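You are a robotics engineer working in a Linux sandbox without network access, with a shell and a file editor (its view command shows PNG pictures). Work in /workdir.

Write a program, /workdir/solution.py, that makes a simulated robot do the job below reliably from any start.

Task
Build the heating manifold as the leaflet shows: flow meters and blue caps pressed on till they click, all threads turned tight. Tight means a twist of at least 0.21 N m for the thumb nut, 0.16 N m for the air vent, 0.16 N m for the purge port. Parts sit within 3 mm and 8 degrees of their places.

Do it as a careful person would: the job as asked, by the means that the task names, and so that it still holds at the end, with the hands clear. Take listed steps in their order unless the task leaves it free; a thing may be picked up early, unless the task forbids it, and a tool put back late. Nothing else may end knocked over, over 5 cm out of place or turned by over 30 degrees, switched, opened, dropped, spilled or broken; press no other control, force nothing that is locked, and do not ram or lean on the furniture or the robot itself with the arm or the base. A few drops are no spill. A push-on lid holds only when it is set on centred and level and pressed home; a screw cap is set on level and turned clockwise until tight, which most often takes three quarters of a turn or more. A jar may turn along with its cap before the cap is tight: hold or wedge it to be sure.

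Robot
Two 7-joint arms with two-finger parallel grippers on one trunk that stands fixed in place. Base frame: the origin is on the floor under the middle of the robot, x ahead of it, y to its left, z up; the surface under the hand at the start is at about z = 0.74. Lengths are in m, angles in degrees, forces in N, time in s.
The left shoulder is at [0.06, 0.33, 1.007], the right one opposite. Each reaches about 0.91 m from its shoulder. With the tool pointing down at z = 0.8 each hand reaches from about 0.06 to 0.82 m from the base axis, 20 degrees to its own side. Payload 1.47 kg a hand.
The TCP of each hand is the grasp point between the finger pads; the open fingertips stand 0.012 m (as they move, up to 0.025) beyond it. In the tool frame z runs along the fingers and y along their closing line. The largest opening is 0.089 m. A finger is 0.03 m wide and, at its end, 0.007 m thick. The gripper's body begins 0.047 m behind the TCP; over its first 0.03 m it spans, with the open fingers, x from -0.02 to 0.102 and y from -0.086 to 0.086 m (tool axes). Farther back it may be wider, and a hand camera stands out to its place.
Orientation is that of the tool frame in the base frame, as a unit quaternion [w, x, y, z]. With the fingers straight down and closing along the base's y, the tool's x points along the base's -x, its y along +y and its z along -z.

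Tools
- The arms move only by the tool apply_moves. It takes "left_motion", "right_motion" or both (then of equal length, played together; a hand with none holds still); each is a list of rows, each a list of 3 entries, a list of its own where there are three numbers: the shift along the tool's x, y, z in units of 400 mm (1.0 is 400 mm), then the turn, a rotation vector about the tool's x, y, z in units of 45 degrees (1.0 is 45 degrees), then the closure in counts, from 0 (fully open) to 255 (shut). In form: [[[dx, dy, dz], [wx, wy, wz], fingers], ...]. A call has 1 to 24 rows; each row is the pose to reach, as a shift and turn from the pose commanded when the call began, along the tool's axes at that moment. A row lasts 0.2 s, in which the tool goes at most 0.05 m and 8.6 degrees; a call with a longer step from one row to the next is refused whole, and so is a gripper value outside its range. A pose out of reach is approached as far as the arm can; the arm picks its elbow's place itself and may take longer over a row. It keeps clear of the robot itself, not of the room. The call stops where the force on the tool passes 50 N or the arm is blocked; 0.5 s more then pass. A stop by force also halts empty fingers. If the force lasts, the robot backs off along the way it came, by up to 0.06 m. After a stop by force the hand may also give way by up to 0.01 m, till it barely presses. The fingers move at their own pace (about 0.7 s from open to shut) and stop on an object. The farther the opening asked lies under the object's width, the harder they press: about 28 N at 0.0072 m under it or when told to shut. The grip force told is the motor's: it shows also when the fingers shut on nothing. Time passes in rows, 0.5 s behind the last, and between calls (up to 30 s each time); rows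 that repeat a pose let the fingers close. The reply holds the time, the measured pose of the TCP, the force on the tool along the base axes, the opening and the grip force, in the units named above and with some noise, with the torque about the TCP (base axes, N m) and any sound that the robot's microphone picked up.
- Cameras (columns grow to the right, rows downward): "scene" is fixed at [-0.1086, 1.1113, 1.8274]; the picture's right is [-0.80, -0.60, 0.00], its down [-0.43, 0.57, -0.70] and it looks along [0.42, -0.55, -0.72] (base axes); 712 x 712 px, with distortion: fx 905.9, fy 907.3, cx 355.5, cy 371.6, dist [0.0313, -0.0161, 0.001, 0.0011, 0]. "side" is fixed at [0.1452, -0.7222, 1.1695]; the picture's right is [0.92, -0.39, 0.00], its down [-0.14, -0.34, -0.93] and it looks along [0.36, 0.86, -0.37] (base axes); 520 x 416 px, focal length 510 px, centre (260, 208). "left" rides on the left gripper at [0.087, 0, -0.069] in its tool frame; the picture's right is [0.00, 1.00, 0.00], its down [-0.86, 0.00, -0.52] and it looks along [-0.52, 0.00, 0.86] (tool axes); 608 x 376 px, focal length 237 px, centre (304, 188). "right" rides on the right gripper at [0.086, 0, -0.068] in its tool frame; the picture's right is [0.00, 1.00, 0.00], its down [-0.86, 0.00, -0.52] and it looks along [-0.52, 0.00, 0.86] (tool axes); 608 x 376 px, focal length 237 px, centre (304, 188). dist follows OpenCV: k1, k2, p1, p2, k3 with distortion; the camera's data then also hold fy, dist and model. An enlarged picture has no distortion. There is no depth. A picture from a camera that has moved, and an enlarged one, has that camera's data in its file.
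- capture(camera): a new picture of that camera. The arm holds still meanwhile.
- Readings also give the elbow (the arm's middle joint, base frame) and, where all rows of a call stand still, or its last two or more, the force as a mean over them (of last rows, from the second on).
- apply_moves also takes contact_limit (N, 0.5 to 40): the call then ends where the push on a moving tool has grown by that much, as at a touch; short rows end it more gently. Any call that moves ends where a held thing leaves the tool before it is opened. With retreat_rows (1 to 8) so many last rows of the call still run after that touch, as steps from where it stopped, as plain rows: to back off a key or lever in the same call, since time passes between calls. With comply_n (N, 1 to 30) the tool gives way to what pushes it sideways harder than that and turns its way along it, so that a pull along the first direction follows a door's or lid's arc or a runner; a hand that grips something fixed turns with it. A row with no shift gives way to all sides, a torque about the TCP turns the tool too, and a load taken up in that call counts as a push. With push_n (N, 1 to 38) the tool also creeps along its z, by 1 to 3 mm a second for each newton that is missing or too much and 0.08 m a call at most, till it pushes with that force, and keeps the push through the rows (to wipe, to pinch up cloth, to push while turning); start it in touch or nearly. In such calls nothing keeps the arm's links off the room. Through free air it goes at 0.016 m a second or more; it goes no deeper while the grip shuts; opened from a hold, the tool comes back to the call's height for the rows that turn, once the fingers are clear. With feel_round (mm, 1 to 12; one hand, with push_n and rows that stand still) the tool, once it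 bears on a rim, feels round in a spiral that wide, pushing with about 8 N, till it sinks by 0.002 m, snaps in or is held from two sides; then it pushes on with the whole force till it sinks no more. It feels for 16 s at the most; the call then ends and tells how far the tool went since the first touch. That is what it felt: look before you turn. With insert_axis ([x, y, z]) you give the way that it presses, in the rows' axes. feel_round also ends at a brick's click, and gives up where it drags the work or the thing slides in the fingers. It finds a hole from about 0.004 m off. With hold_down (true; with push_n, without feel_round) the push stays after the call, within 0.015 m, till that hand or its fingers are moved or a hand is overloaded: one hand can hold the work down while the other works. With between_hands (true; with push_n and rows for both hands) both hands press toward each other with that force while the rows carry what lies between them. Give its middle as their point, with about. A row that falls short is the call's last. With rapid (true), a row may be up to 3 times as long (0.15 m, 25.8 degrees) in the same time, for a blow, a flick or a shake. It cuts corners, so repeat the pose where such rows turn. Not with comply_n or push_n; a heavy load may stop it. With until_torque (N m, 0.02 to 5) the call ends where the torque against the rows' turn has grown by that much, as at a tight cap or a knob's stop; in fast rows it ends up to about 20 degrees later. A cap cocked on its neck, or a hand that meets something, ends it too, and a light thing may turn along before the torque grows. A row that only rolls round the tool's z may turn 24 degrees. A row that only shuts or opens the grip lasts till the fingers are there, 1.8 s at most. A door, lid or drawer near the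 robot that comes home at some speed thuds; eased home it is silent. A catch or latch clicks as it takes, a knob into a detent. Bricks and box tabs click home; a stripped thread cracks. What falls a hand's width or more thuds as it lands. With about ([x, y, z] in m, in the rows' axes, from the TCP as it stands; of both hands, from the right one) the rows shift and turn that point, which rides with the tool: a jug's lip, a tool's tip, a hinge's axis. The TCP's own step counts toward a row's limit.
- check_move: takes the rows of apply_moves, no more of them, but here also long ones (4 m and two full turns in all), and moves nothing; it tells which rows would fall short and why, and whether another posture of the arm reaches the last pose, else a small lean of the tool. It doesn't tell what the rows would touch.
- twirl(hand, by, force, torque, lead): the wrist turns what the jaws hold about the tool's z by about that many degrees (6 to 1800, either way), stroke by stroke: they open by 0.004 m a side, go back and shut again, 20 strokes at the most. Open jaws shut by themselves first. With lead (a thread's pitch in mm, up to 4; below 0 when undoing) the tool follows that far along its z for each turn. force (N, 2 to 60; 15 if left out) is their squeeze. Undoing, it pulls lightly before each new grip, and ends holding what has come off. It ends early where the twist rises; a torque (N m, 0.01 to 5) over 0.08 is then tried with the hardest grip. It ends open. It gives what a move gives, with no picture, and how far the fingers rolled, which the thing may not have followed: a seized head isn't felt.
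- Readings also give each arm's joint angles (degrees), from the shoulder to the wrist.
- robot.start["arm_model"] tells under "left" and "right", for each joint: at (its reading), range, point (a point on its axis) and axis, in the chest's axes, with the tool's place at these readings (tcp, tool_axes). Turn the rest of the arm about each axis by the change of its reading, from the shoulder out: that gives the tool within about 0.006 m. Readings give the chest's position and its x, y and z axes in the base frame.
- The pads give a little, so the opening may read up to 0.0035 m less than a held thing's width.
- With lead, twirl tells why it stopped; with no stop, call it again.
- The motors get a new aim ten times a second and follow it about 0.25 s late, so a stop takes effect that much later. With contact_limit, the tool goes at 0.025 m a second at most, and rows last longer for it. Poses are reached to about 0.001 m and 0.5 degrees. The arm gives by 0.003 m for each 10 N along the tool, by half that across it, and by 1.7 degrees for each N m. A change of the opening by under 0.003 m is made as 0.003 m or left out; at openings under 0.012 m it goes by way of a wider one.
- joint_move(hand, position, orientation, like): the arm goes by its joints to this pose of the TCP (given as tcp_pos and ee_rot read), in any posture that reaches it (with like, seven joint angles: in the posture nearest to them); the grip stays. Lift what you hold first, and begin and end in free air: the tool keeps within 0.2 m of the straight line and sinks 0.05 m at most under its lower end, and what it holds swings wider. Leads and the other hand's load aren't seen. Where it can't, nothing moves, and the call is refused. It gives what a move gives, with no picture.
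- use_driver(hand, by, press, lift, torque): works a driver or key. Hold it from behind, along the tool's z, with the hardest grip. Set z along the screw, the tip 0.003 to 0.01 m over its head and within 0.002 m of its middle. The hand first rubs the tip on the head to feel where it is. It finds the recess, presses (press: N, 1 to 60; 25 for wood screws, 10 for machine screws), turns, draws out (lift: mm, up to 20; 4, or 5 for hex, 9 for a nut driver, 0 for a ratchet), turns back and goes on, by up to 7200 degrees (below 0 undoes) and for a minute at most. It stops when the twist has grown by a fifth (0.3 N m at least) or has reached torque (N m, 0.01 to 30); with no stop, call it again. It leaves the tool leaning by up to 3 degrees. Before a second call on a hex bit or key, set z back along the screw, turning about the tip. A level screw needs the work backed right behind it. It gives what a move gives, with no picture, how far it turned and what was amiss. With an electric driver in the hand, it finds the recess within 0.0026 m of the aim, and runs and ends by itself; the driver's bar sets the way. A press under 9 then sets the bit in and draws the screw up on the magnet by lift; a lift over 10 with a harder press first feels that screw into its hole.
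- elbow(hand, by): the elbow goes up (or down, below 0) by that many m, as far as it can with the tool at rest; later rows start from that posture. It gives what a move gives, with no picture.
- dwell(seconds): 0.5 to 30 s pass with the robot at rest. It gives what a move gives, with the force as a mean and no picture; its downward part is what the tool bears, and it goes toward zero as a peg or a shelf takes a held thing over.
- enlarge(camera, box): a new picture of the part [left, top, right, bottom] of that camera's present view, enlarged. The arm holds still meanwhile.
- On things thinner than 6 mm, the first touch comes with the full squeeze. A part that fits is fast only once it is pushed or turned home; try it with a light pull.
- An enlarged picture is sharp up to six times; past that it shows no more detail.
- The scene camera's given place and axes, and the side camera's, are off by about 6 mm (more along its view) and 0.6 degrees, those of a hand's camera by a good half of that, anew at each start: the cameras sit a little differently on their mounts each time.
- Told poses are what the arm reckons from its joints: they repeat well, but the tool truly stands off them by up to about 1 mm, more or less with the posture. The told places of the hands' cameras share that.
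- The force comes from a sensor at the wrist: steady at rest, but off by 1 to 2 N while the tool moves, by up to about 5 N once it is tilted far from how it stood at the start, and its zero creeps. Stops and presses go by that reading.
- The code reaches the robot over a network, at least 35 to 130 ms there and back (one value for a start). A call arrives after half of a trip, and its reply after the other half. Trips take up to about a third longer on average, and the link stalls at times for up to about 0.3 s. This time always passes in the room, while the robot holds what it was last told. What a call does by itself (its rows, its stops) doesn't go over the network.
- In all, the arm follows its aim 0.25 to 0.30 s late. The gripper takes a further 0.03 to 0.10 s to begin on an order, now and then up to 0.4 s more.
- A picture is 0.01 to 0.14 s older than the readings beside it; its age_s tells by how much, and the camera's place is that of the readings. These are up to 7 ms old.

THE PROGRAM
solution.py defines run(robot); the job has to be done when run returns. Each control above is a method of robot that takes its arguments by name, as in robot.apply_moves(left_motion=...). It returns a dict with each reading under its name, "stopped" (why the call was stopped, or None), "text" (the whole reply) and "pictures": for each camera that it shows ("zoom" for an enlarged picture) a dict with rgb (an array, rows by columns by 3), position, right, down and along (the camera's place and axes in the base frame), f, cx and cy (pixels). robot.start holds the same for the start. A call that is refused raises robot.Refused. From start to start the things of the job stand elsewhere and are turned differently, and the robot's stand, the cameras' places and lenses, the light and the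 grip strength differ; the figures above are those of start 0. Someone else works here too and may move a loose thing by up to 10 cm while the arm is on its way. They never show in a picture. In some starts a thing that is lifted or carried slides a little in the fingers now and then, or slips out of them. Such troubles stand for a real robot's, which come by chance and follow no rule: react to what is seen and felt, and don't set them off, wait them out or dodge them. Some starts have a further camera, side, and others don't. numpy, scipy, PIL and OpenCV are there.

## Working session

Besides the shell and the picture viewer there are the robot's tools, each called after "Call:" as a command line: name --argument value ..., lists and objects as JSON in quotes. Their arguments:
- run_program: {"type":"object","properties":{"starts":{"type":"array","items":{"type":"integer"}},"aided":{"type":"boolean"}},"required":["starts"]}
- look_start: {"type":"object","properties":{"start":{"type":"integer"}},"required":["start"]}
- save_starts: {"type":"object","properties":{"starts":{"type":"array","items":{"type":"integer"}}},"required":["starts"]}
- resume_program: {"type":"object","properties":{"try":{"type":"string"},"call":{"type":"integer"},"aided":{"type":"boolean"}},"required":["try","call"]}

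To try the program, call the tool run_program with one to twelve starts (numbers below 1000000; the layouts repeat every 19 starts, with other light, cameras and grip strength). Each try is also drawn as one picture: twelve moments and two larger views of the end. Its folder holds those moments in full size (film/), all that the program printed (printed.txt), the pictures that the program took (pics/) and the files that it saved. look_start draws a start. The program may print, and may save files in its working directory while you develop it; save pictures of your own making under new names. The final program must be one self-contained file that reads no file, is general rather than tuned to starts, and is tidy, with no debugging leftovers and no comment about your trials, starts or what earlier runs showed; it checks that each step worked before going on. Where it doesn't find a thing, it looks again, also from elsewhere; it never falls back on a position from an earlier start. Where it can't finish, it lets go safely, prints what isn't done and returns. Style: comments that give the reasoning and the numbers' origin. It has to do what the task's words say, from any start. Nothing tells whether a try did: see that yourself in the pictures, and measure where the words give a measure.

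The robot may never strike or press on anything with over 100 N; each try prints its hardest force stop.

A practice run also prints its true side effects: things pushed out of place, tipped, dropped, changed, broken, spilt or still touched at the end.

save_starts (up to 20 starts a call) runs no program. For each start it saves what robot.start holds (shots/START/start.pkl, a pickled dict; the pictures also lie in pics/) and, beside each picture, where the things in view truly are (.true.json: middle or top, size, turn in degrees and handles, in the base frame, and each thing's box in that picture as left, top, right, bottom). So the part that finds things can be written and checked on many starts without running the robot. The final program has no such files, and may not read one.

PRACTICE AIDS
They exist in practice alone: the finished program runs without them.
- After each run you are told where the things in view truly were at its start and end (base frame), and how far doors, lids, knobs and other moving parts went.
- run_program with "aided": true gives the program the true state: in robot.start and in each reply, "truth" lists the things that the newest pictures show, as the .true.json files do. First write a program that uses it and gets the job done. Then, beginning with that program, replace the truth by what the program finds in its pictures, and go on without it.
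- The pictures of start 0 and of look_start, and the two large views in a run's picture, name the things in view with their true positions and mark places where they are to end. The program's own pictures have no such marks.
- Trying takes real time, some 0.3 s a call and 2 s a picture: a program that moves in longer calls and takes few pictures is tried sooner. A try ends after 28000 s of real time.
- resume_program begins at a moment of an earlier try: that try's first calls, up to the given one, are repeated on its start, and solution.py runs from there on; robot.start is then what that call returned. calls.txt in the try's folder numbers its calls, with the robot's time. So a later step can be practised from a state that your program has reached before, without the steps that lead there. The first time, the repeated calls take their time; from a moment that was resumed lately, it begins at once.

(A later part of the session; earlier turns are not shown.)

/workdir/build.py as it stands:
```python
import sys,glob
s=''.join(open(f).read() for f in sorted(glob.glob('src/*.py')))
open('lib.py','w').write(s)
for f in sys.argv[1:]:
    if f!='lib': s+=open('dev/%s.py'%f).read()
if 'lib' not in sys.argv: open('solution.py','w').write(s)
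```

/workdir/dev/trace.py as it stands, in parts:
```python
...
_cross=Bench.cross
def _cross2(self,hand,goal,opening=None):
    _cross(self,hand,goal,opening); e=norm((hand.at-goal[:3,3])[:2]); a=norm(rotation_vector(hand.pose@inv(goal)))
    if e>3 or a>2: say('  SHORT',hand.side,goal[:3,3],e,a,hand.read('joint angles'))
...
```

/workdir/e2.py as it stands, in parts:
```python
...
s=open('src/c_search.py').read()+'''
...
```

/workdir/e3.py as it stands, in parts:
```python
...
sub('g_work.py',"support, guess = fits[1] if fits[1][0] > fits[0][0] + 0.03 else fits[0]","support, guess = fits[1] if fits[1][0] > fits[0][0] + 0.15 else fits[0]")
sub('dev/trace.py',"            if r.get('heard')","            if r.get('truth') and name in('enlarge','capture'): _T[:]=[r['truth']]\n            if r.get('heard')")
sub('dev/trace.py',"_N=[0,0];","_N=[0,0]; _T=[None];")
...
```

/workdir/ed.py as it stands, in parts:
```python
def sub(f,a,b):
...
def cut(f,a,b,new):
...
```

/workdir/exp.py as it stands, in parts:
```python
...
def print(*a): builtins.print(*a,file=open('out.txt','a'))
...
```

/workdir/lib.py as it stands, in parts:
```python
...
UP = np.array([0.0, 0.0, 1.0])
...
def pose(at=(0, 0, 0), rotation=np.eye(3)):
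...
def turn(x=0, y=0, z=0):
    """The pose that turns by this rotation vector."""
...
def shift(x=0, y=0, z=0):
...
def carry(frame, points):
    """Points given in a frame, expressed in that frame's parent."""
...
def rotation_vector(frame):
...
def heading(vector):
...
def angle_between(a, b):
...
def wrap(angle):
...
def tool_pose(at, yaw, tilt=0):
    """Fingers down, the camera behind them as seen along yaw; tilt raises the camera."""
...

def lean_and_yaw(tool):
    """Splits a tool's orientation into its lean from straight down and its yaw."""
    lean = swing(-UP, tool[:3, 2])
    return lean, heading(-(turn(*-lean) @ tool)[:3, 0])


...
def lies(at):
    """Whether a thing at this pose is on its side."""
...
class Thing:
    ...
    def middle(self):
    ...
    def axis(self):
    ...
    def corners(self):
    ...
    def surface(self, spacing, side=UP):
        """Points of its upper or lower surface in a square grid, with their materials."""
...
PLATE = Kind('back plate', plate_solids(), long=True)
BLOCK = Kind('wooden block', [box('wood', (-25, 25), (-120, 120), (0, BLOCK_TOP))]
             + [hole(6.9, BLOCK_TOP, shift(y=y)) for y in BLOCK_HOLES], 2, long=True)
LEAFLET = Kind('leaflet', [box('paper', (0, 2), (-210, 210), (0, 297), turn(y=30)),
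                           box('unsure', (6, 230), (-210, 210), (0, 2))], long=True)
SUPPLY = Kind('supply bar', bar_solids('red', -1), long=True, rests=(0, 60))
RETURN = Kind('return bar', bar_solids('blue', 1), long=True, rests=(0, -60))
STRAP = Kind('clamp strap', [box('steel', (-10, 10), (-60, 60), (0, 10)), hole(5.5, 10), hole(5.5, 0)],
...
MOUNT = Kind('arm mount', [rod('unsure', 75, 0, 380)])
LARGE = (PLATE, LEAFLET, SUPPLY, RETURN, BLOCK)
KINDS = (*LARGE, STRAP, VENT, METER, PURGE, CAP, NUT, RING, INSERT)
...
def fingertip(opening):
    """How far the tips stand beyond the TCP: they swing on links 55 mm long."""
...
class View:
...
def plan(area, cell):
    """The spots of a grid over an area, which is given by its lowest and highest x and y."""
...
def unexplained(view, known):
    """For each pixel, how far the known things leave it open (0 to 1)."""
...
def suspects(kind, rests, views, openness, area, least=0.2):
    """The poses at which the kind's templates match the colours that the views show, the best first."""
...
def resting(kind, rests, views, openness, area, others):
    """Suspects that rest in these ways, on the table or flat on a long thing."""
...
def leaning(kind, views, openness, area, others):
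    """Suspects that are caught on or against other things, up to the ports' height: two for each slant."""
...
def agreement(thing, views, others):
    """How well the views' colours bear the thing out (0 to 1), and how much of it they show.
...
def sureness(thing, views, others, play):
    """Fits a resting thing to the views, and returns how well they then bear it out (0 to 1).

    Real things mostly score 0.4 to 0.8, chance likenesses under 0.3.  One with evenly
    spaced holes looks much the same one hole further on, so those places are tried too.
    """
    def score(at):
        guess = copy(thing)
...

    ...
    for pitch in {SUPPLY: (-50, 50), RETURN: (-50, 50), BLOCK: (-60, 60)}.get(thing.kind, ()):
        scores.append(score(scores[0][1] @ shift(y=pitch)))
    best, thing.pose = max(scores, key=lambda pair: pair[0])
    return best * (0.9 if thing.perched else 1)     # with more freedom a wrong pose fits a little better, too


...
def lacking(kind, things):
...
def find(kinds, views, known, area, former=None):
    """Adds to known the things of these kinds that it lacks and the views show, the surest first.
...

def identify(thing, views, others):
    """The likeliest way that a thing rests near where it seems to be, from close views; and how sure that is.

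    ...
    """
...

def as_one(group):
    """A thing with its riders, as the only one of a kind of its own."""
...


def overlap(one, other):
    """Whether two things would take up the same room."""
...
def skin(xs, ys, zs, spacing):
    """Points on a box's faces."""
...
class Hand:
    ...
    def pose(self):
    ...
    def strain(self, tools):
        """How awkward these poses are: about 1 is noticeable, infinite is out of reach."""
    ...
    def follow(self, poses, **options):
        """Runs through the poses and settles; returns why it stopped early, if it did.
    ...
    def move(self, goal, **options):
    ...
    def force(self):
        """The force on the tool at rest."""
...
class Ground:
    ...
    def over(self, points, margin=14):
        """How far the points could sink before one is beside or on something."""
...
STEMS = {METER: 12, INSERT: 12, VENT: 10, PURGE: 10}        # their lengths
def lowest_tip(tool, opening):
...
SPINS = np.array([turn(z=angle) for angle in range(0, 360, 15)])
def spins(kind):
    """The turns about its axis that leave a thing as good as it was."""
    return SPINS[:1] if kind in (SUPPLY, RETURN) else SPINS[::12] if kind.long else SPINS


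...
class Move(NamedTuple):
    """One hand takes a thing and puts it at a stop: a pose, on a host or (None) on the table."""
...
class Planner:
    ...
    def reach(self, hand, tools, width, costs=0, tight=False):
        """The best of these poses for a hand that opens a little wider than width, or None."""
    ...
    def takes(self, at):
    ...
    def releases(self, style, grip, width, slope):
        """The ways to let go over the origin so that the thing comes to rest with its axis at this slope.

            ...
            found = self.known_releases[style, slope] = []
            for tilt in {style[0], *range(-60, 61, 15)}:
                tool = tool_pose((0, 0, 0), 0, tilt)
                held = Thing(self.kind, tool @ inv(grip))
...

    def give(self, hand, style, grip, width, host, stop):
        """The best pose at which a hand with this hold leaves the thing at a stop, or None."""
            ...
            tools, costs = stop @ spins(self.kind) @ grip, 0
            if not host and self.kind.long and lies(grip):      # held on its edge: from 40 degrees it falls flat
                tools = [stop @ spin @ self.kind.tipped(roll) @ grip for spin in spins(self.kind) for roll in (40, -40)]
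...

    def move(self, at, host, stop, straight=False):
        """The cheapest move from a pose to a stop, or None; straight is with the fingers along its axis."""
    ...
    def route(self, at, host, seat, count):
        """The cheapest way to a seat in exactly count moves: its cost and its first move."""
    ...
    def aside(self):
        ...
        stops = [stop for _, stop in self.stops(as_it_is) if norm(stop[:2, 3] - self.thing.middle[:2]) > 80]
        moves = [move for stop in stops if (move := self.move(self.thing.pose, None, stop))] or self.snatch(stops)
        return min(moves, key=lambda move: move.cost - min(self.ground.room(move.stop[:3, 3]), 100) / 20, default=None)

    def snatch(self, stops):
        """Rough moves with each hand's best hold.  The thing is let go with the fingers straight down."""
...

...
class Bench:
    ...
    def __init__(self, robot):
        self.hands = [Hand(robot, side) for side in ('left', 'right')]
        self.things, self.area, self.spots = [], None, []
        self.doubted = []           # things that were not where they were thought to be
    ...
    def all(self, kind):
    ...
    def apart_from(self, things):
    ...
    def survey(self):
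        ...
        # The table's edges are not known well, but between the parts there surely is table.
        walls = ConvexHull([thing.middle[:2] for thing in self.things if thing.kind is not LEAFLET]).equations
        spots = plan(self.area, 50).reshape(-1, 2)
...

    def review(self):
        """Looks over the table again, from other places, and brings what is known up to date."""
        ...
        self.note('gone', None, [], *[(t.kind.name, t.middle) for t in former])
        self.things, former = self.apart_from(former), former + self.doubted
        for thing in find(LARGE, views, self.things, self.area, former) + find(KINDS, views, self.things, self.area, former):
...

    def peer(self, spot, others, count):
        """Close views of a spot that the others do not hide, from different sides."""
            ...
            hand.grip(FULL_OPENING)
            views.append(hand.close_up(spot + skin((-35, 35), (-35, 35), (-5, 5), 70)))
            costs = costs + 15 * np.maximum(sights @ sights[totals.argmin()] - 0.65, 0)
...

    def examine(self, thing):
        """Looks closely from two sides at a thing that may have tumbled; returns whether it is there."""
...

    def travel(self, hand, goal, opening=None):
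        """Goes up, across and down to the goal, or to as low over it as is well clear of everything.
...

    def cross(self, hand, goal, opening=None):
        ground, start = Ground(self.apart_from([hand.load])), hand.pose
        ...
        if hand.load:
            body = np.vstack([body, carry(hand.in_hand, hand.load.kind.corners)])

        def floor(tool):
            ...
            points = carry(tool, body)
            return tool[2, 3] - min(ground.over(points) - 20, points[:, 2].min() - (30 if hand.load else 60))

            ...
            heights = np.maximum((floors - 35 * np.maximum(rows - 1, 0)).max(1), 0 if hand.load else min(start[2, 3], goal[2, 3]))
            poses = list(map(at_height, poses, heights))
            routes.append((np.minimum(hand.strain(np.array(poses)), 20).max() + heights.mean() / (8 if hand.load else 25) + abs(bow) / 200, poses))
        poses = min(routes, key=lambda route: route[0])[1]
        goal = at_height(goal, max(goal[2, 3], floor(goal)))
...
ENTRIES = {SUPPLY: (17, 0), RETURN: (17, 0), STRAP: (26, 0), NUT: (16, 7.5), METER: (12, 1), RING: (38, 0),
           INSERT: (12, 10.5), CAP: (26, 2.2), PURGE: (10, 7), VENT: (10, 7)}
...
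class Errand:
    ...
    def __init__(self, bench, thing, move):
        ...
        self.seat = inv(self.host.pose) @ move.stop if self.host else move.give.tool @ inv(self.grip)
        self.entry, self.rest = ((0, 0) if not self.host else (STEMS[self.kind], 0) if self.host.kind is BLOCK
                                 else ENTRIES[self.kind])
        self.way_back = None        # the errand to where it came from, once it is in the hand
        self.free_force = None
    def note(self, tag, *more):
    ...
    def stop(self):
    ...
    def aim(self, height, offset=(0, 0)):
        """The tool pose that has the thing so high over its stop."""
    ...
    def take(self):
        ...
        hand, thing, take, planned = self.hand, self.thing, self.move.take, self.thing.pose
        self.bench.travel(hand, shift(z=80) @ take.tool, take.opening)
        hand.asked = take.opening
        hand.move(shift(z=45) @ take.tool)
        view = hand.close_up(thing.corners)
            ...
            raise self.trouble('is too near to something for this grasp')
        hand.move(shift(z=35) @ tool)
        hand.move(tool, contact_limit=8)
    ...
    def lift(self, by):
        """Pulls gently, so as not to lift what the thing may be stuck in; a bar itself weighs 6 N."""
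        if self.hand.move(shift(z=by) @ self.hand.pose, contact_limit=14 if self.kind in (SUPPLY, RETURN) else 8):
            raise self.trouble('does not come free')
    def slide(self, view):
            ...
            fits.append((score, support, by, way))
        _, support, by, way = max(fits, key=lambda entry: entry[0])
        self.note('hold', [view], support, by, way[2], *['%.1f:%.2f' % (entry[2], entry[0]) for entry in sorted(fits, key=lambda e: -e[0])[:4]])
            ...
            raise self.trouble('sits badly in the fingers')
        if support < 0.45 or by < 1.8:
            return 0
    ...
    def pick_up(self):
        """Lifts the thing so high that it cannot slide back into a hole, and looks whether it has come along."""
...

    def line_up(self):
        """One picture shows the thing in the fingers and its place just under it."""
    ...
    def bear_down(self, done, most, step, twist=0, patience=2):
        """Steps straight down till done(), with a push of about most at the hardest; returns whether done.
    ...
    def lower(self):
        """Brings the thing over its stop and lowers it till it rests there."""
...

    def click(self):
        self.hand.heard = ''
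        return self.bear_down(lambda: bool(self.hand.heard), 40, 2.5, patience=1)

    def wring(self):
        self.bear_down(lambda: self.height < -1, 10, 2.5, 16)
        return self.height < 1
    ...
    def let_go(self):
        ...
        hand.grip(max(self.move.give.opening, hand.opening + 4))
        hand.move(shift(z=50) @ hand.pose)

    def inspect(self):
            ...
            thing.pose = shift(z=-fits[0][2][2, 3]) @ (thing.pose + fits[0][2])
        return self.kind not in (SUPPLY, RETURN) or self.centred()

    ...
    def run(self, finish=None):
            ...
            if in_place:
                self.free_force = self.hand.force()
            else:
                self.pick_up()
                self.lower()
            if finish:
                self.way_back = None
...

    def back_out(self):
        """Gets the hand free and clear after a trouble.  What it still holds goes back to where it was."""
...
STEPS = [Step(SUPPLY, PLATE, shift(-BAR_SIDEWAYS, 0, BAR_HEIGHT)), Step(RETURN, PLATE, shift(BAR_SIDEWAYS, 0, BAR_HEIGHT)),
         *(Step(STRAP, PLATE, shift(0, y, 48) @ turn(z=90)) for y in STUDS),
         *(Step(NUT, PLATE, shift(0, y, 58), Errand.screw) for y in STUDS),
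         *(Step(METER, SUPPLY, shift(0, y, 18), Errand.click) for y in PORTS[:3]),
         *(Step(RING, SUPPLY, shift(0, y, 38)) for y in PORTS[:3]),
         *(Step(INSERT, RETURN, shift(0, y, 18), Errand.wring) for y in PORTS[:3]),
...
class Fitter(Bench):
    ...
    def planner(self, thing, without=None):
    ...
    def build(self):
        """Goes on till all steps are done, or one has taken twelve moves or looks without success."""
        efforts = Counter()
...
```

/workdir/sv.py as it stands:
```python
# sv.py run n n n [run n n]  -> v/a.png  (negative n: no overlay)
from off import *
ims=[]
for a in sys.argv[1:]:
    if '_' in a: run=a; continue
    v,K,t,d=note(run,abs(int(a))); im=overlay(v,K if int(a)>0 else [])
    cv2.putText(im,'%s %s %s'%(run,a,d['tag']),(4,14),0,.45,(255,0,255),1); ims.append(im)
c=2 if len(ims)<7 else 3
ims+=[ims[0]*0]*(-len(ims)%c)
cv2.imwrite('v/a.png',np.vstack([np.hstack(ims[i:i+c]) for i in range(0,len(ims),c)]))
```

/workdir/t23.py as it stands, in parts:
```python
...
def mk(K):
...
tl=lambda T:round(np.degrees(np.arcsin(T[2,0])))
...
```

```bash
cd /workdir && cat > t44.py <<'EOF'
from t23 import *
v,K,t,d=note('033_start43',273)
B=mk(K); B.spots=d['spots']
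for k in K:
    if k.host and k.host.kind is not BLOCK: k.step=True
host=B.all(RETURN)[0]; seat=host.pose@STEPS[13].seat
P=B.planner(t)
print(t.middle,heading(t.axis),[ (s[:3,3]) for b,s in P.holes],seat[:3,3])
for h,style,w,c,take in P.takes(t.pose):
    grip=inv(t.pose)@take.tool
    g=[P.give(h,style,grip,w,*s) for s in P.holes]
    print(h.side,style,round(w,1),c,round(take.cost,1),[None if x is None else round(x.cost,1) for x in g],grip[:3,3])
for n in(1,2,3):
    c,m=P.route(t.pose,host,seat,n); print(n,c,m and (m.hand.side,m.stop[:3,3],heading(m.stop[:3,2])))
c,m2=P.route(m.stop,host,seat,2); print(c,m2.hand.side,m2.host,m2.stop[:3,3],tl(m2.take.tool),tl(m2.give.tool),m2.take.cost,m2.give.cost,m2.width)
EOF
python3 t44.py; python3 sv.py 033_start1 74 75 031 -31
```

```text
[477.91  63.48   9.32] -140.94793500042348 [array([524.14, -88.98,   5.25]), array([464.14, -89.21,   5.26]), array([404.15, -89.44,   5.26]), array([344.15, -89.67,   5.26]), array([524.97, 579.86,   5.28]), array([464.97, 579.8 ,   5.3 ]), array([404.97, 579.74,   5.31]), array([344.97, 579.68,   5.32])] [675.19 406.67  49.77]
left (0, 0, 0) 18.8 0.0 0.4 [None, None, None, None, None, None, None, None] [-16.84   0.    22.  ]
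right (0, 0, 0) 18.8 0.0 0.0 [None, None, None, None, None, None, None, None] [-16.84   0.    22.  ]
left (0, 180, 0) 18.8 0.0 1.0 [None, None, None, None, None, None, None, None] [-16.84   0.    22.  ]
left (20, 0, 0) 18.8 0.0 1.1 [None, None, None, None, None, None, None, None] [-19.41   0.    22.18]
right (20, 0, 0) 18.8 0.0 3.3 [None, None, None, None, None, None, None, None] [-19.41   0.    22.18]
left (20, 180, 0) 18.8 0.0 1.6 [None, None, None, None, None, None, None, None] [-19.41   0.    21.82]
left (35, 0, 0) 18.8 0.0 1.9 [None, None, None, None, None, None, None, None] [-19.45   0.    24.98]
right (35, 0, 0) 18.8 0.0 4.5 [None, None, None, None, None, None, None, None] [-19.45   0.    24.98]
left (35, 180, 0) 18.8 0.0 2.1 [None, None, None, None, None, None, None, None] [-19.45   0.    19.02]
left (45, 0, 0) 18.8 0.0 2.5 [None, None, None, None, None, None, None, None] [-18.68   0.    28.33]
left (45, 180, 0) 18.8 0.0 2.6 [None, None, None, None, None, None, None, None] [-18.68   0.    15.67]
left (55, 0, 0) 18.8 1.0 3.1 [None, None, None, None, None, None, None, None] [-17.1    0.    32.42]
left (55, 180, 0) 18.8 1.0 3.0 [None, None, None, None, None, None, None, None] [-17.1    0.    11.58]
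left (-20, 0, 0) 18.8 2.0 0.3 [None, None, None, None, None, None, None, None] [-19.41   0.    21.82]
right (-20, 0, 0) 18.8 2.0 0.2 [None, None, None, None, None, None, None, None] [-19.41   0.    21.82]
left (-20, 180, 0) 18.8 2.0 0.6 [None, None, None, None, None, None, None, None] [-19.41   0.    22.18]
left (-35, 0, 0) 18.8 2.0 0.6 [None, None, None, None, None, None, None, None] [-19.45   0.    19.02]
left (-35, 180, 0) 18.8 2.0 0.7 [None, None, None, None, None, None, None, None] [-19.45   0.    24.98]
right (-35, 180, 0) 18.8 2.0 6.3 [None, None, None, None, None, None, None, None] [-19.45   0.    24.98]
1 inf None
2 inf None
3 inf NoneTraceback (most recent call last):
  File "/workdir/t44.py", line 15, in <module>
    c,m2=P.route(m.stop,host,seat,2); print(c,m2.hand.side,m2.host,m2.stop[:3,3],tl(m2.take.tool),tl(m2.give.tool),m2.take.cost,m2.give.cost,m2.width)
                 ^^^^^^
AttributeError: 'NoneType' object has no attribute 'stop'
```

View /workdir/v/a.png

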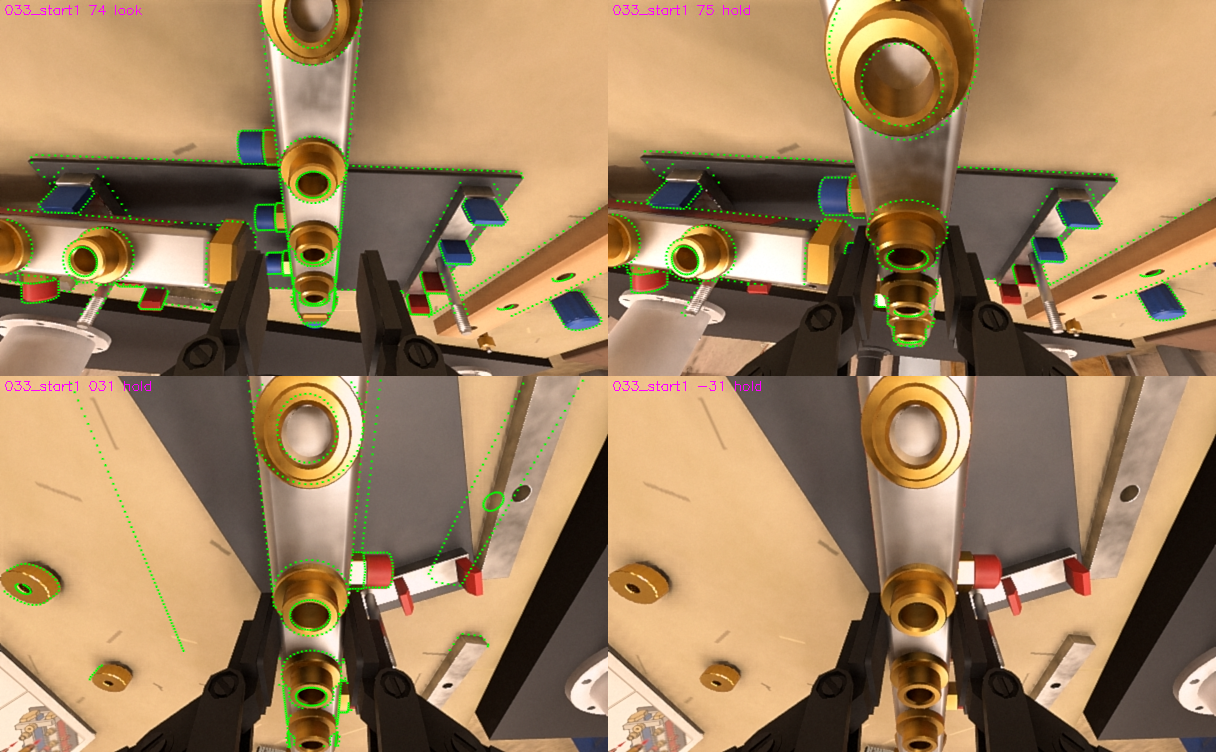

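```bash
cd /workdir && cat > t44.py <<'EOF'
from t23 import *
v,K,t,d=note('033_start43',273)
B=mk(K); B.spots=d['spots']
for k in K:
    if k.host and k.host.kind is not BLOCK: k.step=True
host=B.all(RETURN)[0]; seat=host.pose@STEPS[13].seat
P=B.planner(t)
for h,style,w,c,take in P.takes(t.pose):
    if h.side!='left': continue
    grip=inv(t.pose)@take.tool
    S=P.upright_stops
    print(style,'lowest tip in thing frame',round(lowest_tip(grip,w+7),1),'lean',round(angle_between(grip[:3,2],-UP)),len(P.releases(style,grip,w,0)),sum(P.give(h,style,grip,w,*s) is not None for s in S),len(S), np.min(h.strain(P.holes[5][1]@SPINS@grip)))
EOF
python3 t44.py; grep -h "insert" runs/029_start40/out.txt | grep -E "plan|examine|DROP|TROUBLE" | cut -c1-150
```

```text
(0, 0, 0) lowest tip in thing frame 4.0 lean 90 0 0 81 inf
(0, 180, 0) lowest tip in thing frame 4.0 lean 90 0 0 81 inf
(20, 0, 0) lowest tip in thing frame 0.4 lean 70 0 0 81 inf
(20, 180, 0) lowest tip in thing frame -15.7 lean 110 0 0 81 inf
(35, 0, 0) lowest tip in thing frame -0.2 lean 55 0 0 81 1.2774943223090176
(35, 180, 0) lowest tip in thing frame -30.2 lean 125 0 0 81 inf
(45, 0, 0) lowest tip in thing frame 1.6 lean 45 1 0 81 0.843664787167293
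(45, 180, 0) lowest tip in thing frame -39.6 lean 135 0 0 81 inf
(55, 0, 0) lowest tip in thing frame 5.0 lean 35 0 0 81 0.49045683405215107
(55, 180, 0) lowest tip in thing frame -48.0 lean 145 0 0 81 inf
(-20, 0, 0) lowest tip in thing frame -15.7 lean 110 0 0 81 inf
(-20, 180, 0) lowest tip in thing frame 0.4 lean 70 0 0 81 inf
(-35, 0, 0) lowest tip in thing frame -30.2 lean 125 0 0 81 inf
(-35, 180, 0) lowest tip in thing frame -0.2 lean 55 0 0 81 3.015608484563022
998 plan insert left [295.1 -27.2  14. ] 4.00 return bar [519.7 172.1] [0, 0] 18.80
1030 plan insert right [ 385.9 -373.2   14. ] 4.03 return bar [519.1 121.3] [0, 0] 18.80
1066 plan insert right [ 676.2 -274.9   14. ] 4.04 return bar [521.6  71.9] [0, 0] 18.80
1077 TROUBLE  the valve insert slipped out of the right hand
1112 examine insert n205 n206 [ 641.3 -196.9   14. ] (0.70 0 141 False) (0.70 0 140 False) (0.28 90 171 False) (0.27 90 15 False) TRUE [-0.3  0.1 -0. 
1119 plan insert right [ 641.3 -196.9   14. ] 4.22 return bar [521.6  71.9] [0, 0] 18.80
```

```bash
cd /workdir
cat runs/02[679]_*/out.txt runs/033_*/out.txt | grep -E "^[0-9]+ +heard" | cut -d' ' -f2- | sort | uniq -c | sort -rn | head; cat runs/02[679]_*/out.txt runs/033_*/out.txt | grep -E "bear (meter|cap).*click" | sed 's/.* \([^ ]* [^ ]*\) | \([^ ]*\).*/\1 | \2/' | awk '{printf "%s;  ", $0} END {print ""}' | cut -c1-2500
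cat > t45.py <<'EOF'
from off import *
import lib
v,K,t,d=note('033_start1',31)
P=[k for k in K if k.kind is PLATE][0]; others=[k for k in K if k is not P]
w=as_one([P]); t0=time.time()
F=find([w.kind],[v],others,P.middle[:2]+np.array([[-120],[120]]),[w]); print([(f.middle,heading(f.pose[:3,0]),f.dbg) for f in F],[(f.middle,f.dbg) for f in lib.REJ],time.time()-t0)
EOF
python3 t45.py
```

```text
     65   heard snap
      3   heard thud

[] [(array([409.2 , 150.94,  37.  ]), np.float64(0.03141013254097014))] 0.23166155815124512
```

```bash
cd /workdir && cat runs/02[679]_*/out.txt runs/033_*/out.txt | grep -E "bear (meter|cap).*snap" | python3 -c "
import sys,re
for k in('meter','cap'): globals()[k]=[]
for l in sys.stdin:
    a,b=l.split('|'); k=a.split()[2]; globals()[k].append(a.split()[-1]+'>'+b.split()[0])
print(meter); print(cap)"; grep -h -B3 -A1 "heard thud" runs/0[23]*/out.txt | cut -c1-140 | head -20
cat > t45.py <<'EOF'
from off import *
import lib
v,K,t,d=note('033_start1',31)
P=[k for k in K if k.kind is PLATE][0]; others=[k for k in K if k is not P]
T=Thing(PLATE,shift(364.6,88,0)@turn(z=17))
print(agreement(T,[v],others),sureness(T,[v],others,12),T.middle,heading(T.pose[:3,0]))
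area=P.middle[:2]+np.array([[-120],[120]])
for g in suspects(PLATE,PLATE.rests,[v],[unexplained(v,others)],area,0.0): print(g.middle,heading(g.pose[:3,0]),agreement(g,[v],others),sureness(g,[v],others,12),g.middle,heading(g.pose[:3,0]))
EOF
python3 t45.py
```

```text
['1.2/15.5>0.35', '8.6/0.1>6.75', '8.1/-0.1>6.62', '1.0/16.2>-0.18', '7.8/0.0>5.75', '7.4/0.2>4.85', '-0.4/15.5>-1.45', '1.0/25.9>-0.05', '7.5/-0.0>5.78', '9.1/0.1>6.91', '1.4/27.6>0.12', '7.0/-0.0>5.04', '7.1/0.0>5.46', '-0.2/24.8>-1.44', '1.5/13.1>0.63', '1.1/0.0>-0.05', '8.0/0.1>6.80', '7.7/-0.3>5.68', '1.5/13.6>0.48', '3.2/3.0>3.17', '3.2/3.8>3.23', '3.3/4.3>3.29', '3.2/5.4>3.17', '3.4/2.6>3.38', '3.1/5.4>3.14', '3.1/2.7>3.12', '3.3/4.6>3.35', '3.2/2.8>3.16', '3.1/6.1>3.12', '3.3/5.6>3.25', '3.3/5.6>3.27', '3.3/4.5>3.28', '3.0/4.6>3.02', '1.3/0.0>0.26', '1.3/24.9>-0.01', '1.2/22.6>0.24', '7.3/0.0>6.07', '8.6/-0.1>6.59', '1.5/17.6>0.09', '1.4/0.0>0.40', '7.2/0.0>6.11', '0.7/21.4>-0.09', '1.2/28.6>-0.56', '1.0/0.0>0.26', '1.0/10.2>0.09', '0.6/5.0>0.57', '7.0/0.1>5.60', '7.0/-0.3>6.15', '0.5/21.0>-0.45', '2.3/11.7>1.27', '1.1/0.0>-0.08', '1.4/20.2>0.55', '1.0/0.0>0.46', '7.1/0.1>4.90', '7.1/0.0>6.00', '1.0/24.1>-0.00', '1.5/18.7>0.65', '1.8/0.0>0.04', '7.5/-0.2>5.19', '1.6/14.0>0.79', '0.7/4.5>0.70', '8.6/-0.1>6.52', '1.1/19.5>0.22', '1.1/25.2>-0.39', '7.2/0.4>5.67', '7.3/0.1>4.87', '1.2/14.0>0.27', '7.9/0.0>6.83', '8.0/0.1>6.79', '-0.4/25.3>-1.70', '1.6/21.5>0.38', '7.1/0.0>6.08', '7.1/-0.1>5.91', '0.9/18.8>0.21', '1.0/3.5>1.01', '9.3/-0.1>6.99', '7.9/-0.0>5.75', '0.6/24.7>-0.45', '1.5/23.0>0.15', '7.3/-0.1>5.00', '7.3/0.1>6.07', '1.4/18.7>0.17', '1.5/-0.1>0.30', '1.5/25.0>0.03', '8.3/-0.2>6.90', '7.5/0.1>5.18', '0.7/25.4>-0.61', '1.4/-0.0>0.14', '9.0/0.1>6.61', '1.4/25.1>0.28', '2.2/14.4>1.28', '10.2/4.3>10.24',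 '10.0/4.1>10.00', '9.0/5.4>6.73', '2.2/4.2>2.16', '7.3/-0.3>6.06', '3.1/4.8>3.06', '2.8/22.0>1.87', '0.6/0.3>0.48', '0.8/24.9>-0.72', '1.2/13.5>0.17', '7.4/0.2>5.89', '8.5/-0.2>6.97', '0.5/20.8>-0.63', '1.7/-0.1>0.08', '7.2/0.1>6.08', '0.4/18.5>-0.72']
['22.7/-0.1>20.92', '2.2/13.9>1.22', '22.8/-0.1>20.55', '2.2/19.1>1.25', '21.2/0.1>18.97', '2.1/20.6>0.48', '21.2/0.1>20.11', '22.7/0.1>20.38', '2.0/20.3>0.98', '21.1/-0.1>19.17', '21.3/0.0>19.65', '1.0/9.3>-0.15', '21.3/0.1>19.45', '1.0/15.5>-0.16', '1.3/0.0>0.40', '21.2/0.0>20.09', '21.3/-0.1>19.10', '1.9/20.0>1.20', '22.4/-0.1>20.42', '1.6/17.4>0.52', '21.2/0.0>19.61', '1.7/16.1>0.71', '22.3/0.2>20.61', '2.1/23.5>1.00', '21.3/0.3>19.46', '1.7/22.6>0.86', '21.2/0.0>19.88', '1.5/19.9>0.27', '23.0/0.0>20.77', '2.0/21.6>-0.23', '22.9/0.2>20.96', '22.4/-0.0>20.43', '1.6/14.8>0.63', '21.0/-0.0>20.03', '21.4/-0.0>20.18', '0.9/23.3>-3.60', '21.3/-0.2>20.29', '21.2/-0.3>20.14', '2.0/16.2>1.24', '21.5/0.3>19.39', '22.6/0.2>20.65', '0.6/22.4>-0.35', '21.1/-0.0>19.16', '1.4/12.2>0.36', '22.7/0.2>20.46', '1.7/22.3>0.26', '22.6/0.2>20.60', '21.7/-0.0>19.60', '21.6/0.0>20.74', '21.8/0.0>20.15', '21.4/-0.1>20.41', '21.2/0.0>20.12', '21.3/0.1>19.72', '1.6/0.0>0.27', '22.9/0.0>20.95', '2.3/10.9>1.35', '22.9/0.1>20.73', '22.4/-0.0>20.39', '1.1/11.7>0.19', '23.0/-0.1>20.88', '0.5/25.9>-0.51', '21.0/0.2>19.42', '1.7/17.4>0.82', '22.7/0.0>20.52', '1.6/12.8>0.72', '22.8/0.2>20.57', '4.0/2.7>2.67', '-2.6/17.1>-3.53', '22.6/0.1>20.74', '4.6/0.8>3.14', '1.4/21.2>0.05', '21.3/0.0>19.72', '4.8/-0.0>2.62', '1.4/12.7>0.23']
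474 plan ring left [630.1 659.9   6. ] 7.51 supply bar [543.6 242.1] [0, 0] 25.40
477 look ring n071 0.76 (0.90 1.00) [ 0.1 -0.  -0. ] TRUE [-0.  -0.2  0. ] tilt 0/0
482   stopped apply_moves stopped in row 11 (left hand): the held thing left the tool; the commanded pose is now the measured one
482   heard thud
484 TROUBLE  the lock ring slipped out of the left hand
--
555 plan ring left [815.3 596.1   6.1] 5.68 None [730. 310.] [35, 35] 25.40
558 look ring n090 0.74 (0.90 1.00) [-0.7  0.1  0. ] TRUE [0.3 0.2 0.3] tilt 0/0
563   stopped apply_moves stopped in row 20 (left hand): the held thing left the tool; the commanded pose is now the measured one
563   heard thud
565 TROUBLE  the lock ring slipped out of the left hand
--
405 look strap n089 0.74 (0.88 1.00) [-0.7  0.3  0. ] TRUE [0.2 0.  0.1] tilt 0/0
410 hold strap n090 0.79 -0.06 -1.00 -0.1:0.55 -0.1:0.55 -0.2:0.54 0.1:0.52 TRUE [0.6 0.2 0.3] tilt 0/0
410 DROP clamp strap 7 27 [286.7 263.6  30.1]
411   heard thud
413 TROUBLE  the clamp strap slipped out of the left hand
(np.float64(0.0), 0) 0.0 [361.92  89.65  37.  ] 17.714002176249025
[379.71  98.59  37.  ] -149.99999999999997 (np.float64(0.44125591226873373), np.float64(0.08357348703170028)) 0.0 [361.93  89.67  37.  ] -162.27634481476008
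[283.71  92.59  37.  ] 108.0 (np.float64(0.38231059456813493), np.float64(0.14221218961625282)) 0.01746715212549557 [277.05  89.6   37.  ] 117.50337938324358
[343.71 152.59  37.  ] 24.0 (np.float64(0.44827713054379625), np.float64(0.2440944881889764)) 0.2824516101710882 [336.72 167.86  37.  ] 17.950843612132193
```

```bash
cd /workdir && cat ed.py && cat > e14.py <<'EOF'
from ed import *
A,B,C,S,H,P,F,G=['src/%s.py'%n for n in 'a_base b_shapes c_fit c_search d_hand e_plan f_bench g_work'.split()]
sub(A,'''def lean_and_yaw(tool):''','''def backed_off(tool, by):
    """The pose drawn back as nearly straight up as the fingers can go without scraping what is between them."""
    way = UP - tool[2, 1] * tool[:3, 1]
    return shift(*by * way / norm(way)) @ tool


def lean_and_yaw(tool):''')
sub(B,"long=True, rests=(0, 60))","long=True, rests=range(0, 360, 60))")
sub(B,"long=True, rests=(0, -60))","long=True, rests=range(0, 360, 60))")
sub(B,"LARGE = (PLATE, LEAFLET, SUPPLY, RETURN, BLOCK)","BARS = (SUPPLY, RETURN)\nLARGE = (PLATE, LEAFLET, *BARS, BLOCK)")
# search
sub(S,"""        scores.append(score(scores[0][1] @ shift(y=pitch)))
""","""        scores += [pair for pair in [score(scores[0][1] @ shift(y=pitch))] if pair[0] > 0.3]
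""")
cut(S,"def identify(","def as_one(",'''def identify(hunches, views, others, spread):
    """The likeliest way that a thing rests near where it seems to be, from close views; and how sure that is.

    Beside or on other things it may also lean at any angle, which views from two sides can tell.
    """
    kind, area = hunches[0].kind, hunches[0].middle[:2] + np.array([[-spread], [spread]])
    openness = [unexplained(view, others) for view in views]
    guesses = resting(kind, kind.rests, views, openness, area, others) + leaning(kind, views, openness, area, others)
    for guess in [copy(guess) for guess in guesses if lies(guess.pose) and not kind.long]:      # end for end
        across = np.cross(guess.axis, UP) / norm(guess.axis[:2])
        guess.pose = shift(*guess.middle) @ turn(*180 * across) @ shift(*-guess.middle) @ guess.pose
        guesses.append(guess)
    judged = [(sureness(guess, views, others, 6), guess) for guess in guesses + [copy(hunch) for hunch in hunches]
              if agreement(guess, views, others)[0] > 0.15]
    judged = [(score, guess) for score, guess in judged
              if guess.host or not any(overlap(guess, other) for other in others if not other.kind.long)]
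    DBG[:] = sorted([(s, round(angle_between(g.axis, UP)), round(heading(g.axis)), g.perched, bool(g.host)) for s, g in judged], reverse=True)[:4]
    return max(judged, key=lambda pair: pair[0], default=(0, hunches[0]))
DBG=[]


''')
# planner
sub(P,"SPINS[:1] if kind in (SUPPLY, RETURN)","SPINS[:1] if kind in BARS")
sub(P,"""            for tilt in {style[0], *range(-60, 61, 15)}:
""","""            x, _, z = (tool_pose((0, 0, 0), 0) @ inv(grip))[:3, 2]
            upright = float(np.clip(-np.degrees(np.arctan2(x, z)), -60, 60))
            for tilt in {style[0], round(upright), *range(-60, 61, 15)}:
""")
sub(P,"""            if not host and self.kind.long and lies(grip):""","""            if host and host.kind is BLOCK:     # if the fingers are in the way, 3 mm of the stem in the hole will do
                fall = max(STEMS[self.kind] + 1.1 - lowest_tip(grip, width), 0)
                tools = shift(z=fall) @ tools if fall < STEMS[self.kind] - 3 else []
            elif not host and self.kind.long and lies(grip):""")
sub(P,"""        moves = [move for stop in stops if (move := self.move(self.thing.pose, None, stop))] or self.snatch(stops)
""","""        moves = [move for stop in stops if (move := self.move(self.thing.pose, None, stop))]
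        moves = moves or (self.roll() if self.kind in BARS else self.snatch(stops))
""")
sub(P,'''    def snatch(self, stops):''','''    def roll(self):
        """Moves that roll a fallen bar back toward its foot, by the flats of the hexagon at one end.

        Leaning by more than 35 degrees, the lower finger would meet the table.
        """
        moves, at = [], self.thing.pose
        rolled = np.degrees(np.arctan2(-at[2, 0], at[2, 2]))
        for hand, end, flat, yaw, tilt in product(self.hands, (-150, 150), range(30, 360, 60), (90, 270), (0, 25, -25)):
            lean = wrap(rolled + flat)
            by = np.clip(lean - rolled, -35, 35) - lean
            if abs(lean) < 45 and abs(by) > 30:
                grip = turn(y=flat) @ tool_pose((0, end, abs(tilt) / 8), yaw, tilt) @ shift(z=-fingertip(36))
                take, give = (self.reach(hand, tool, 36, tight=True) for tool in (at @ grip, at @ turn(y=by) @ grip))
                if take and give:
                    moves.append(Move(take.cost + give.cost - abs(by) / 5, hand, take, give, 36, None, at @ turn(y=by), True))
        return moves

    def snatch(self, stops):''')
# bench
sub(F,"self.things, self.area, self.spots = [], None, []","self.things, self.area, self.walls, self.spots = [], None, None, []")
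cut(F,"        walls = ConvexHull(","    def review(",'''        self.walls = ConvexHull([thing.middle[:2] for thing in self.things if thing.kind is not LEAFLET]).equations
        spots = plan(self.area, 50).reshape(-1, 2)
        self.spots = sorted(spots[self.astray(spots) < 0], key=lambda spot: norm(spot - (420, 150)))

    def astray(self, points):
        """How far points are outside the patch of table that the parts first lay on."""
        return (points[:, :2] @ self.walls[:, :2].T + self.walls[:, 2]).max(1)

''')
cut(F,"        self.things, former = self.apart_from(former)","    def peer(",'''        self.things, self.doubted = self.apart_from(former), former + self.doubted
        found = find(LARGE, views, self.things, self.area, self.doubted) + find(KINDS, views, self.things, self.area, self.doubted)
        for thing in found:
            self.note('found', thing, [], thing.middle, angle_between(thing.axis, UP), thing.dbg)
            if thing.kind not in LARGE and not self.examine(thing, 0.25 - 0.07 * thing.doubts):
                self.doubt(thing)
        # What does not show from afar is sought from close by, round where it last was.  A large
        # thing may just be hidden, so it is taken to be where it was till a close look says otherwise.
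        for thing in sorted(self.doubted, key=lambda thing: thing.doubts):
            if lacking(thing.kind, self.things) and thing.doubts < 4 and thing not in found:
                if thing.kind in LARGE and not thing.doubts or self.examine(thing, 0.3, spread=90):
                    self.things.append(thing)
                    self.note('restored', thing, [], thing.middle, thing.doubts)
                else:
                    thing.doubts += 1
        self.doubted = [thing for thing in self.doubted if lacking(thing.kind, self.things) and thing not in self.things]

''')
sub(F,"def peer(self, spot, others, count):","def peer(self, spot, others, count, spread=35):")
sub(F,"skin((-35, 35), (-35, 35), (-5, 5), 70)","skin((-spread, spread), (-spread, spread), (-5, 5), 2 * spread)")
cut(F,"    def examine(","    def travel(",'''    def examine(self, thing, least=0.25, spread=40):
        """Looks closely from two sides for a thing that may have tumbled; returns whether it is there.

        It may also have fallen into the hole that one of its kind was lost over.
        """
        others = self.apart_from([thing])
        views = self.peer(thing.middle, others, 2, spread)
        hunches = [thing] + [lost for lost in self.doubted if lost.kind is thing.kind and lost.host and lost is not thing]
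        sure, best = identify(hunches, views, others, spread + 5)
        if sure > least:
            thing.doubts *= norm(best.middle - thing.middle) < 5
            thing.pose, thing.perched, thing.host = best.pose, best.perched, best.host
        self.note('examine', thing, views, thing.middle, *DBG)
        return sure > least

    def doubt(self, thing):
        """Takes a thing off the map, till it is seen again."""
        thing.doubts += 1
        self.things, self.doubted = self.apart_from([thing]), [thing] + self.doubted

''')
sub(F,"def cross(self, hand, goal, opening=None):","def cross(self, hand, goal, opening=None, over_table=30):")
sub(F,"""            body = np.vstack([body, carry(hand.in_hand, hand.load.kind.corners)])
""","""            body = np.vstack([body, carry(inv(start), np.vstack([hand.load.corners, hand.load.surface(8, -UP)[0]]))])
""")
sub(F,"(30 if hand.load else 60))","(over_table if hand.load else 60))")
cut(F,"            poses = list(map(at_height","        poses = min(routes",'''            poses = np.array(list(map(at_height, poses, heights)))
            cost = np.minimum(hand.strain(poses), 20).max() + heights.mean() / 25 + abs(bow) / 200
            if hand.load:       # it must not fall far, nor off the table
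                cost += heights.mean() / 12 + max(self.astray(poses[:, :3, 3]).max(), 0) / 3
            routes.append((cost, list(poses)))
''')
# work
sub(G,"""        self.entry, self.rest = ((0, 0) if not self.host else (STEMS[self.kind], 0) if self.host.kind is BLOCK
                                 else ENTRIES[self.kind])
""","""        fall = (move.give.tool @ inv(self.grip) - move.stop)[2, 3]
        self.entry, self.rest = ((0, 0) if not self.host else (STEMS[self.kind], fall) if self.host.kind is BLOCK
                                 else ENTRIES[self.kind])
""")
sub(G,"self.bench.travel(hand, shift(z=80) @ take.tool, take.opening)\n        hand.asked = take.opening","self.bench.travel(hand, backed_off(take.tool, 80), take.opening)\n        hand.asked, hand.heard = take.opening, ''")
sub(G,"hand.move(shift(z=45) @ take.tool)","hand.move(backed_off(take.tool, 45))")
sub(G,"hand.move(shift(z=35) @ tool)","hand.move(backed_off(tool, 35))")
sub(G,"hand.move(shift(z=50) @ hand.pose)","hand.move(backed_off(hand.pose, 50))")
sub(G,"14 if self.kind in (SUPPLY, RETURN) else 8","14 if self.kind in BARS else 8")
sub(G,"self.kind not in (SUPPLY, RETURN) or","self.kind not in BARS or")
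sub(G,"_, support, by, way = max(fits","score, support, by, way = max(fits")
sub(G,"if support < 0.45 or by < 1.8:","if score < 0.25 or by < 1.8:")
cut(G,"    def click(","    def wring(",'''    def click(self):
        """A push fit takes 35 N at most (task text), so a part that is down and bears more has clicked before."""
        clicked = self.bear_down(lambda: 'snap' in self.hand.heard or 'click' in self.hand.heard, 40, 2.5, patience=1)
        return clicked or self.height < 1 and (self.hand.force() - self.free_force)[2] > 36

''')
sub(G,'''    def line_up(self):''','''    def roll_over(self):
        """Turns a bar about its axis by the end that is held, high enough for the hexagon's corners."""
        hand, at = self.hand, self.thing.pose
        by = rotation_vector(inv(at) @ self.move.stop)[1]
        hand.follow([shift(z=5) @ at @ turn(y=by * part) @ inv(at) @ hand.pose for part in np.linspace(0, 1, 16)])
        hand.move(shift(z=-5) @ hand.pose, contact_limit=4)

    def line_up(self):''')
sub(G,"""                self.free_force = self.hand.force()
            else:
                self.pick_up()""","""                self.free_force = self.hand.force()
            elif self.move.rough and self.kind in BARS:
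                self.roll_over()
            else:
                self.pick_up()""")
cut(G,"    def back_out(","\n\n# ----",'''    def put_back(self):
        """Returns the thing to where it came from: high over everything and gently, since the map is in doubt."""
        hand, back = self.hand, self.way_back
        self.lift(max(130 - self.thing.corners[:, 2].min(), 5))
        self.bench.cross(hand, back.aim(0), over_table=130)
        if not hand.move(back.aim(back.entry + 20), contact_limit=5):
            back.lower()
        back.let_go()

    def back_out(self):
        """Gets the hand free and clear after a trouble, and notes where to seek a thing that got loose."""
        hand, thing = self.hand, self.thing
        hand.spoilt.append((self.move.give if self.way_back else self.move.take).tool)
        if hand.load and self.way_back:
            with suppress(Trouble):
                self.put_back()
        if hand.load:
            with suppress(Trouble):
                hand.move(shift(z=-thing.corners[:, 2].min()) @ hand.pose, contact_limit=4)
        if hand.load or hand.opening < 3 and thing in self.bench.things:
            thing.pose = shift(z=-thing.corners[:, 2].min()) @ thing.pose
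            for errand in (self.way_back, self):
                if errand and errand.host and norm((errand.stop - thing.pose)[:2, 3]) < 40:
                    thing.pose, thing.host = shift(z=errand.rest * (errand.host.kind is not BLOCK)) @ errand.stop, errand.host
            self.bench.doubt(thing)
        hand.load = None
        hand.grip(max(hand.opening + 6, self.move.width + 7))
        hand.move(backed_off(hand.pose, 30))
        hand.move(shift(z=max(200 - hand.at[2], 0)) @ hand.pose)
''')
sub(G,"has taken twelve moves","has taken twenty moves"); sub(G,"> 12:\n                return","> 20:\n                return")
sub('dev/trace.py',"def _cross2(self,hand,goal,opening=None):\n    _cross(self,hand,goal,opening)","def _cross2(self,hand,goal,opening=None,**k):\n    _cross(self,hand,goal,opening,**k)")
EOF
python3 e14.py && python3 build.py lib && python3 -c "import lib"
```

```text
def sub(f,a,b):
    f='src/'+f if not f.startswith(('src/','dev/','./')) else f
    s=open(f).read(); assert s.count(a)==1,(f,s.count(a),a); open(f,'w').write(s.replace(a,b))
def cut(f,a,b,new):
    "replace from a up to (not including) b"
    f='src/'+f if not f.startswith(('src/','dev/','./')) else f
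    s=open(f).read(); assert s.count(a)==1,(f,s.count(a),a); i=s.index(a); j=len(s) if b is None else s.index(b,i+1); open(f,'w').write(s[:i]+new+s[j:])
```

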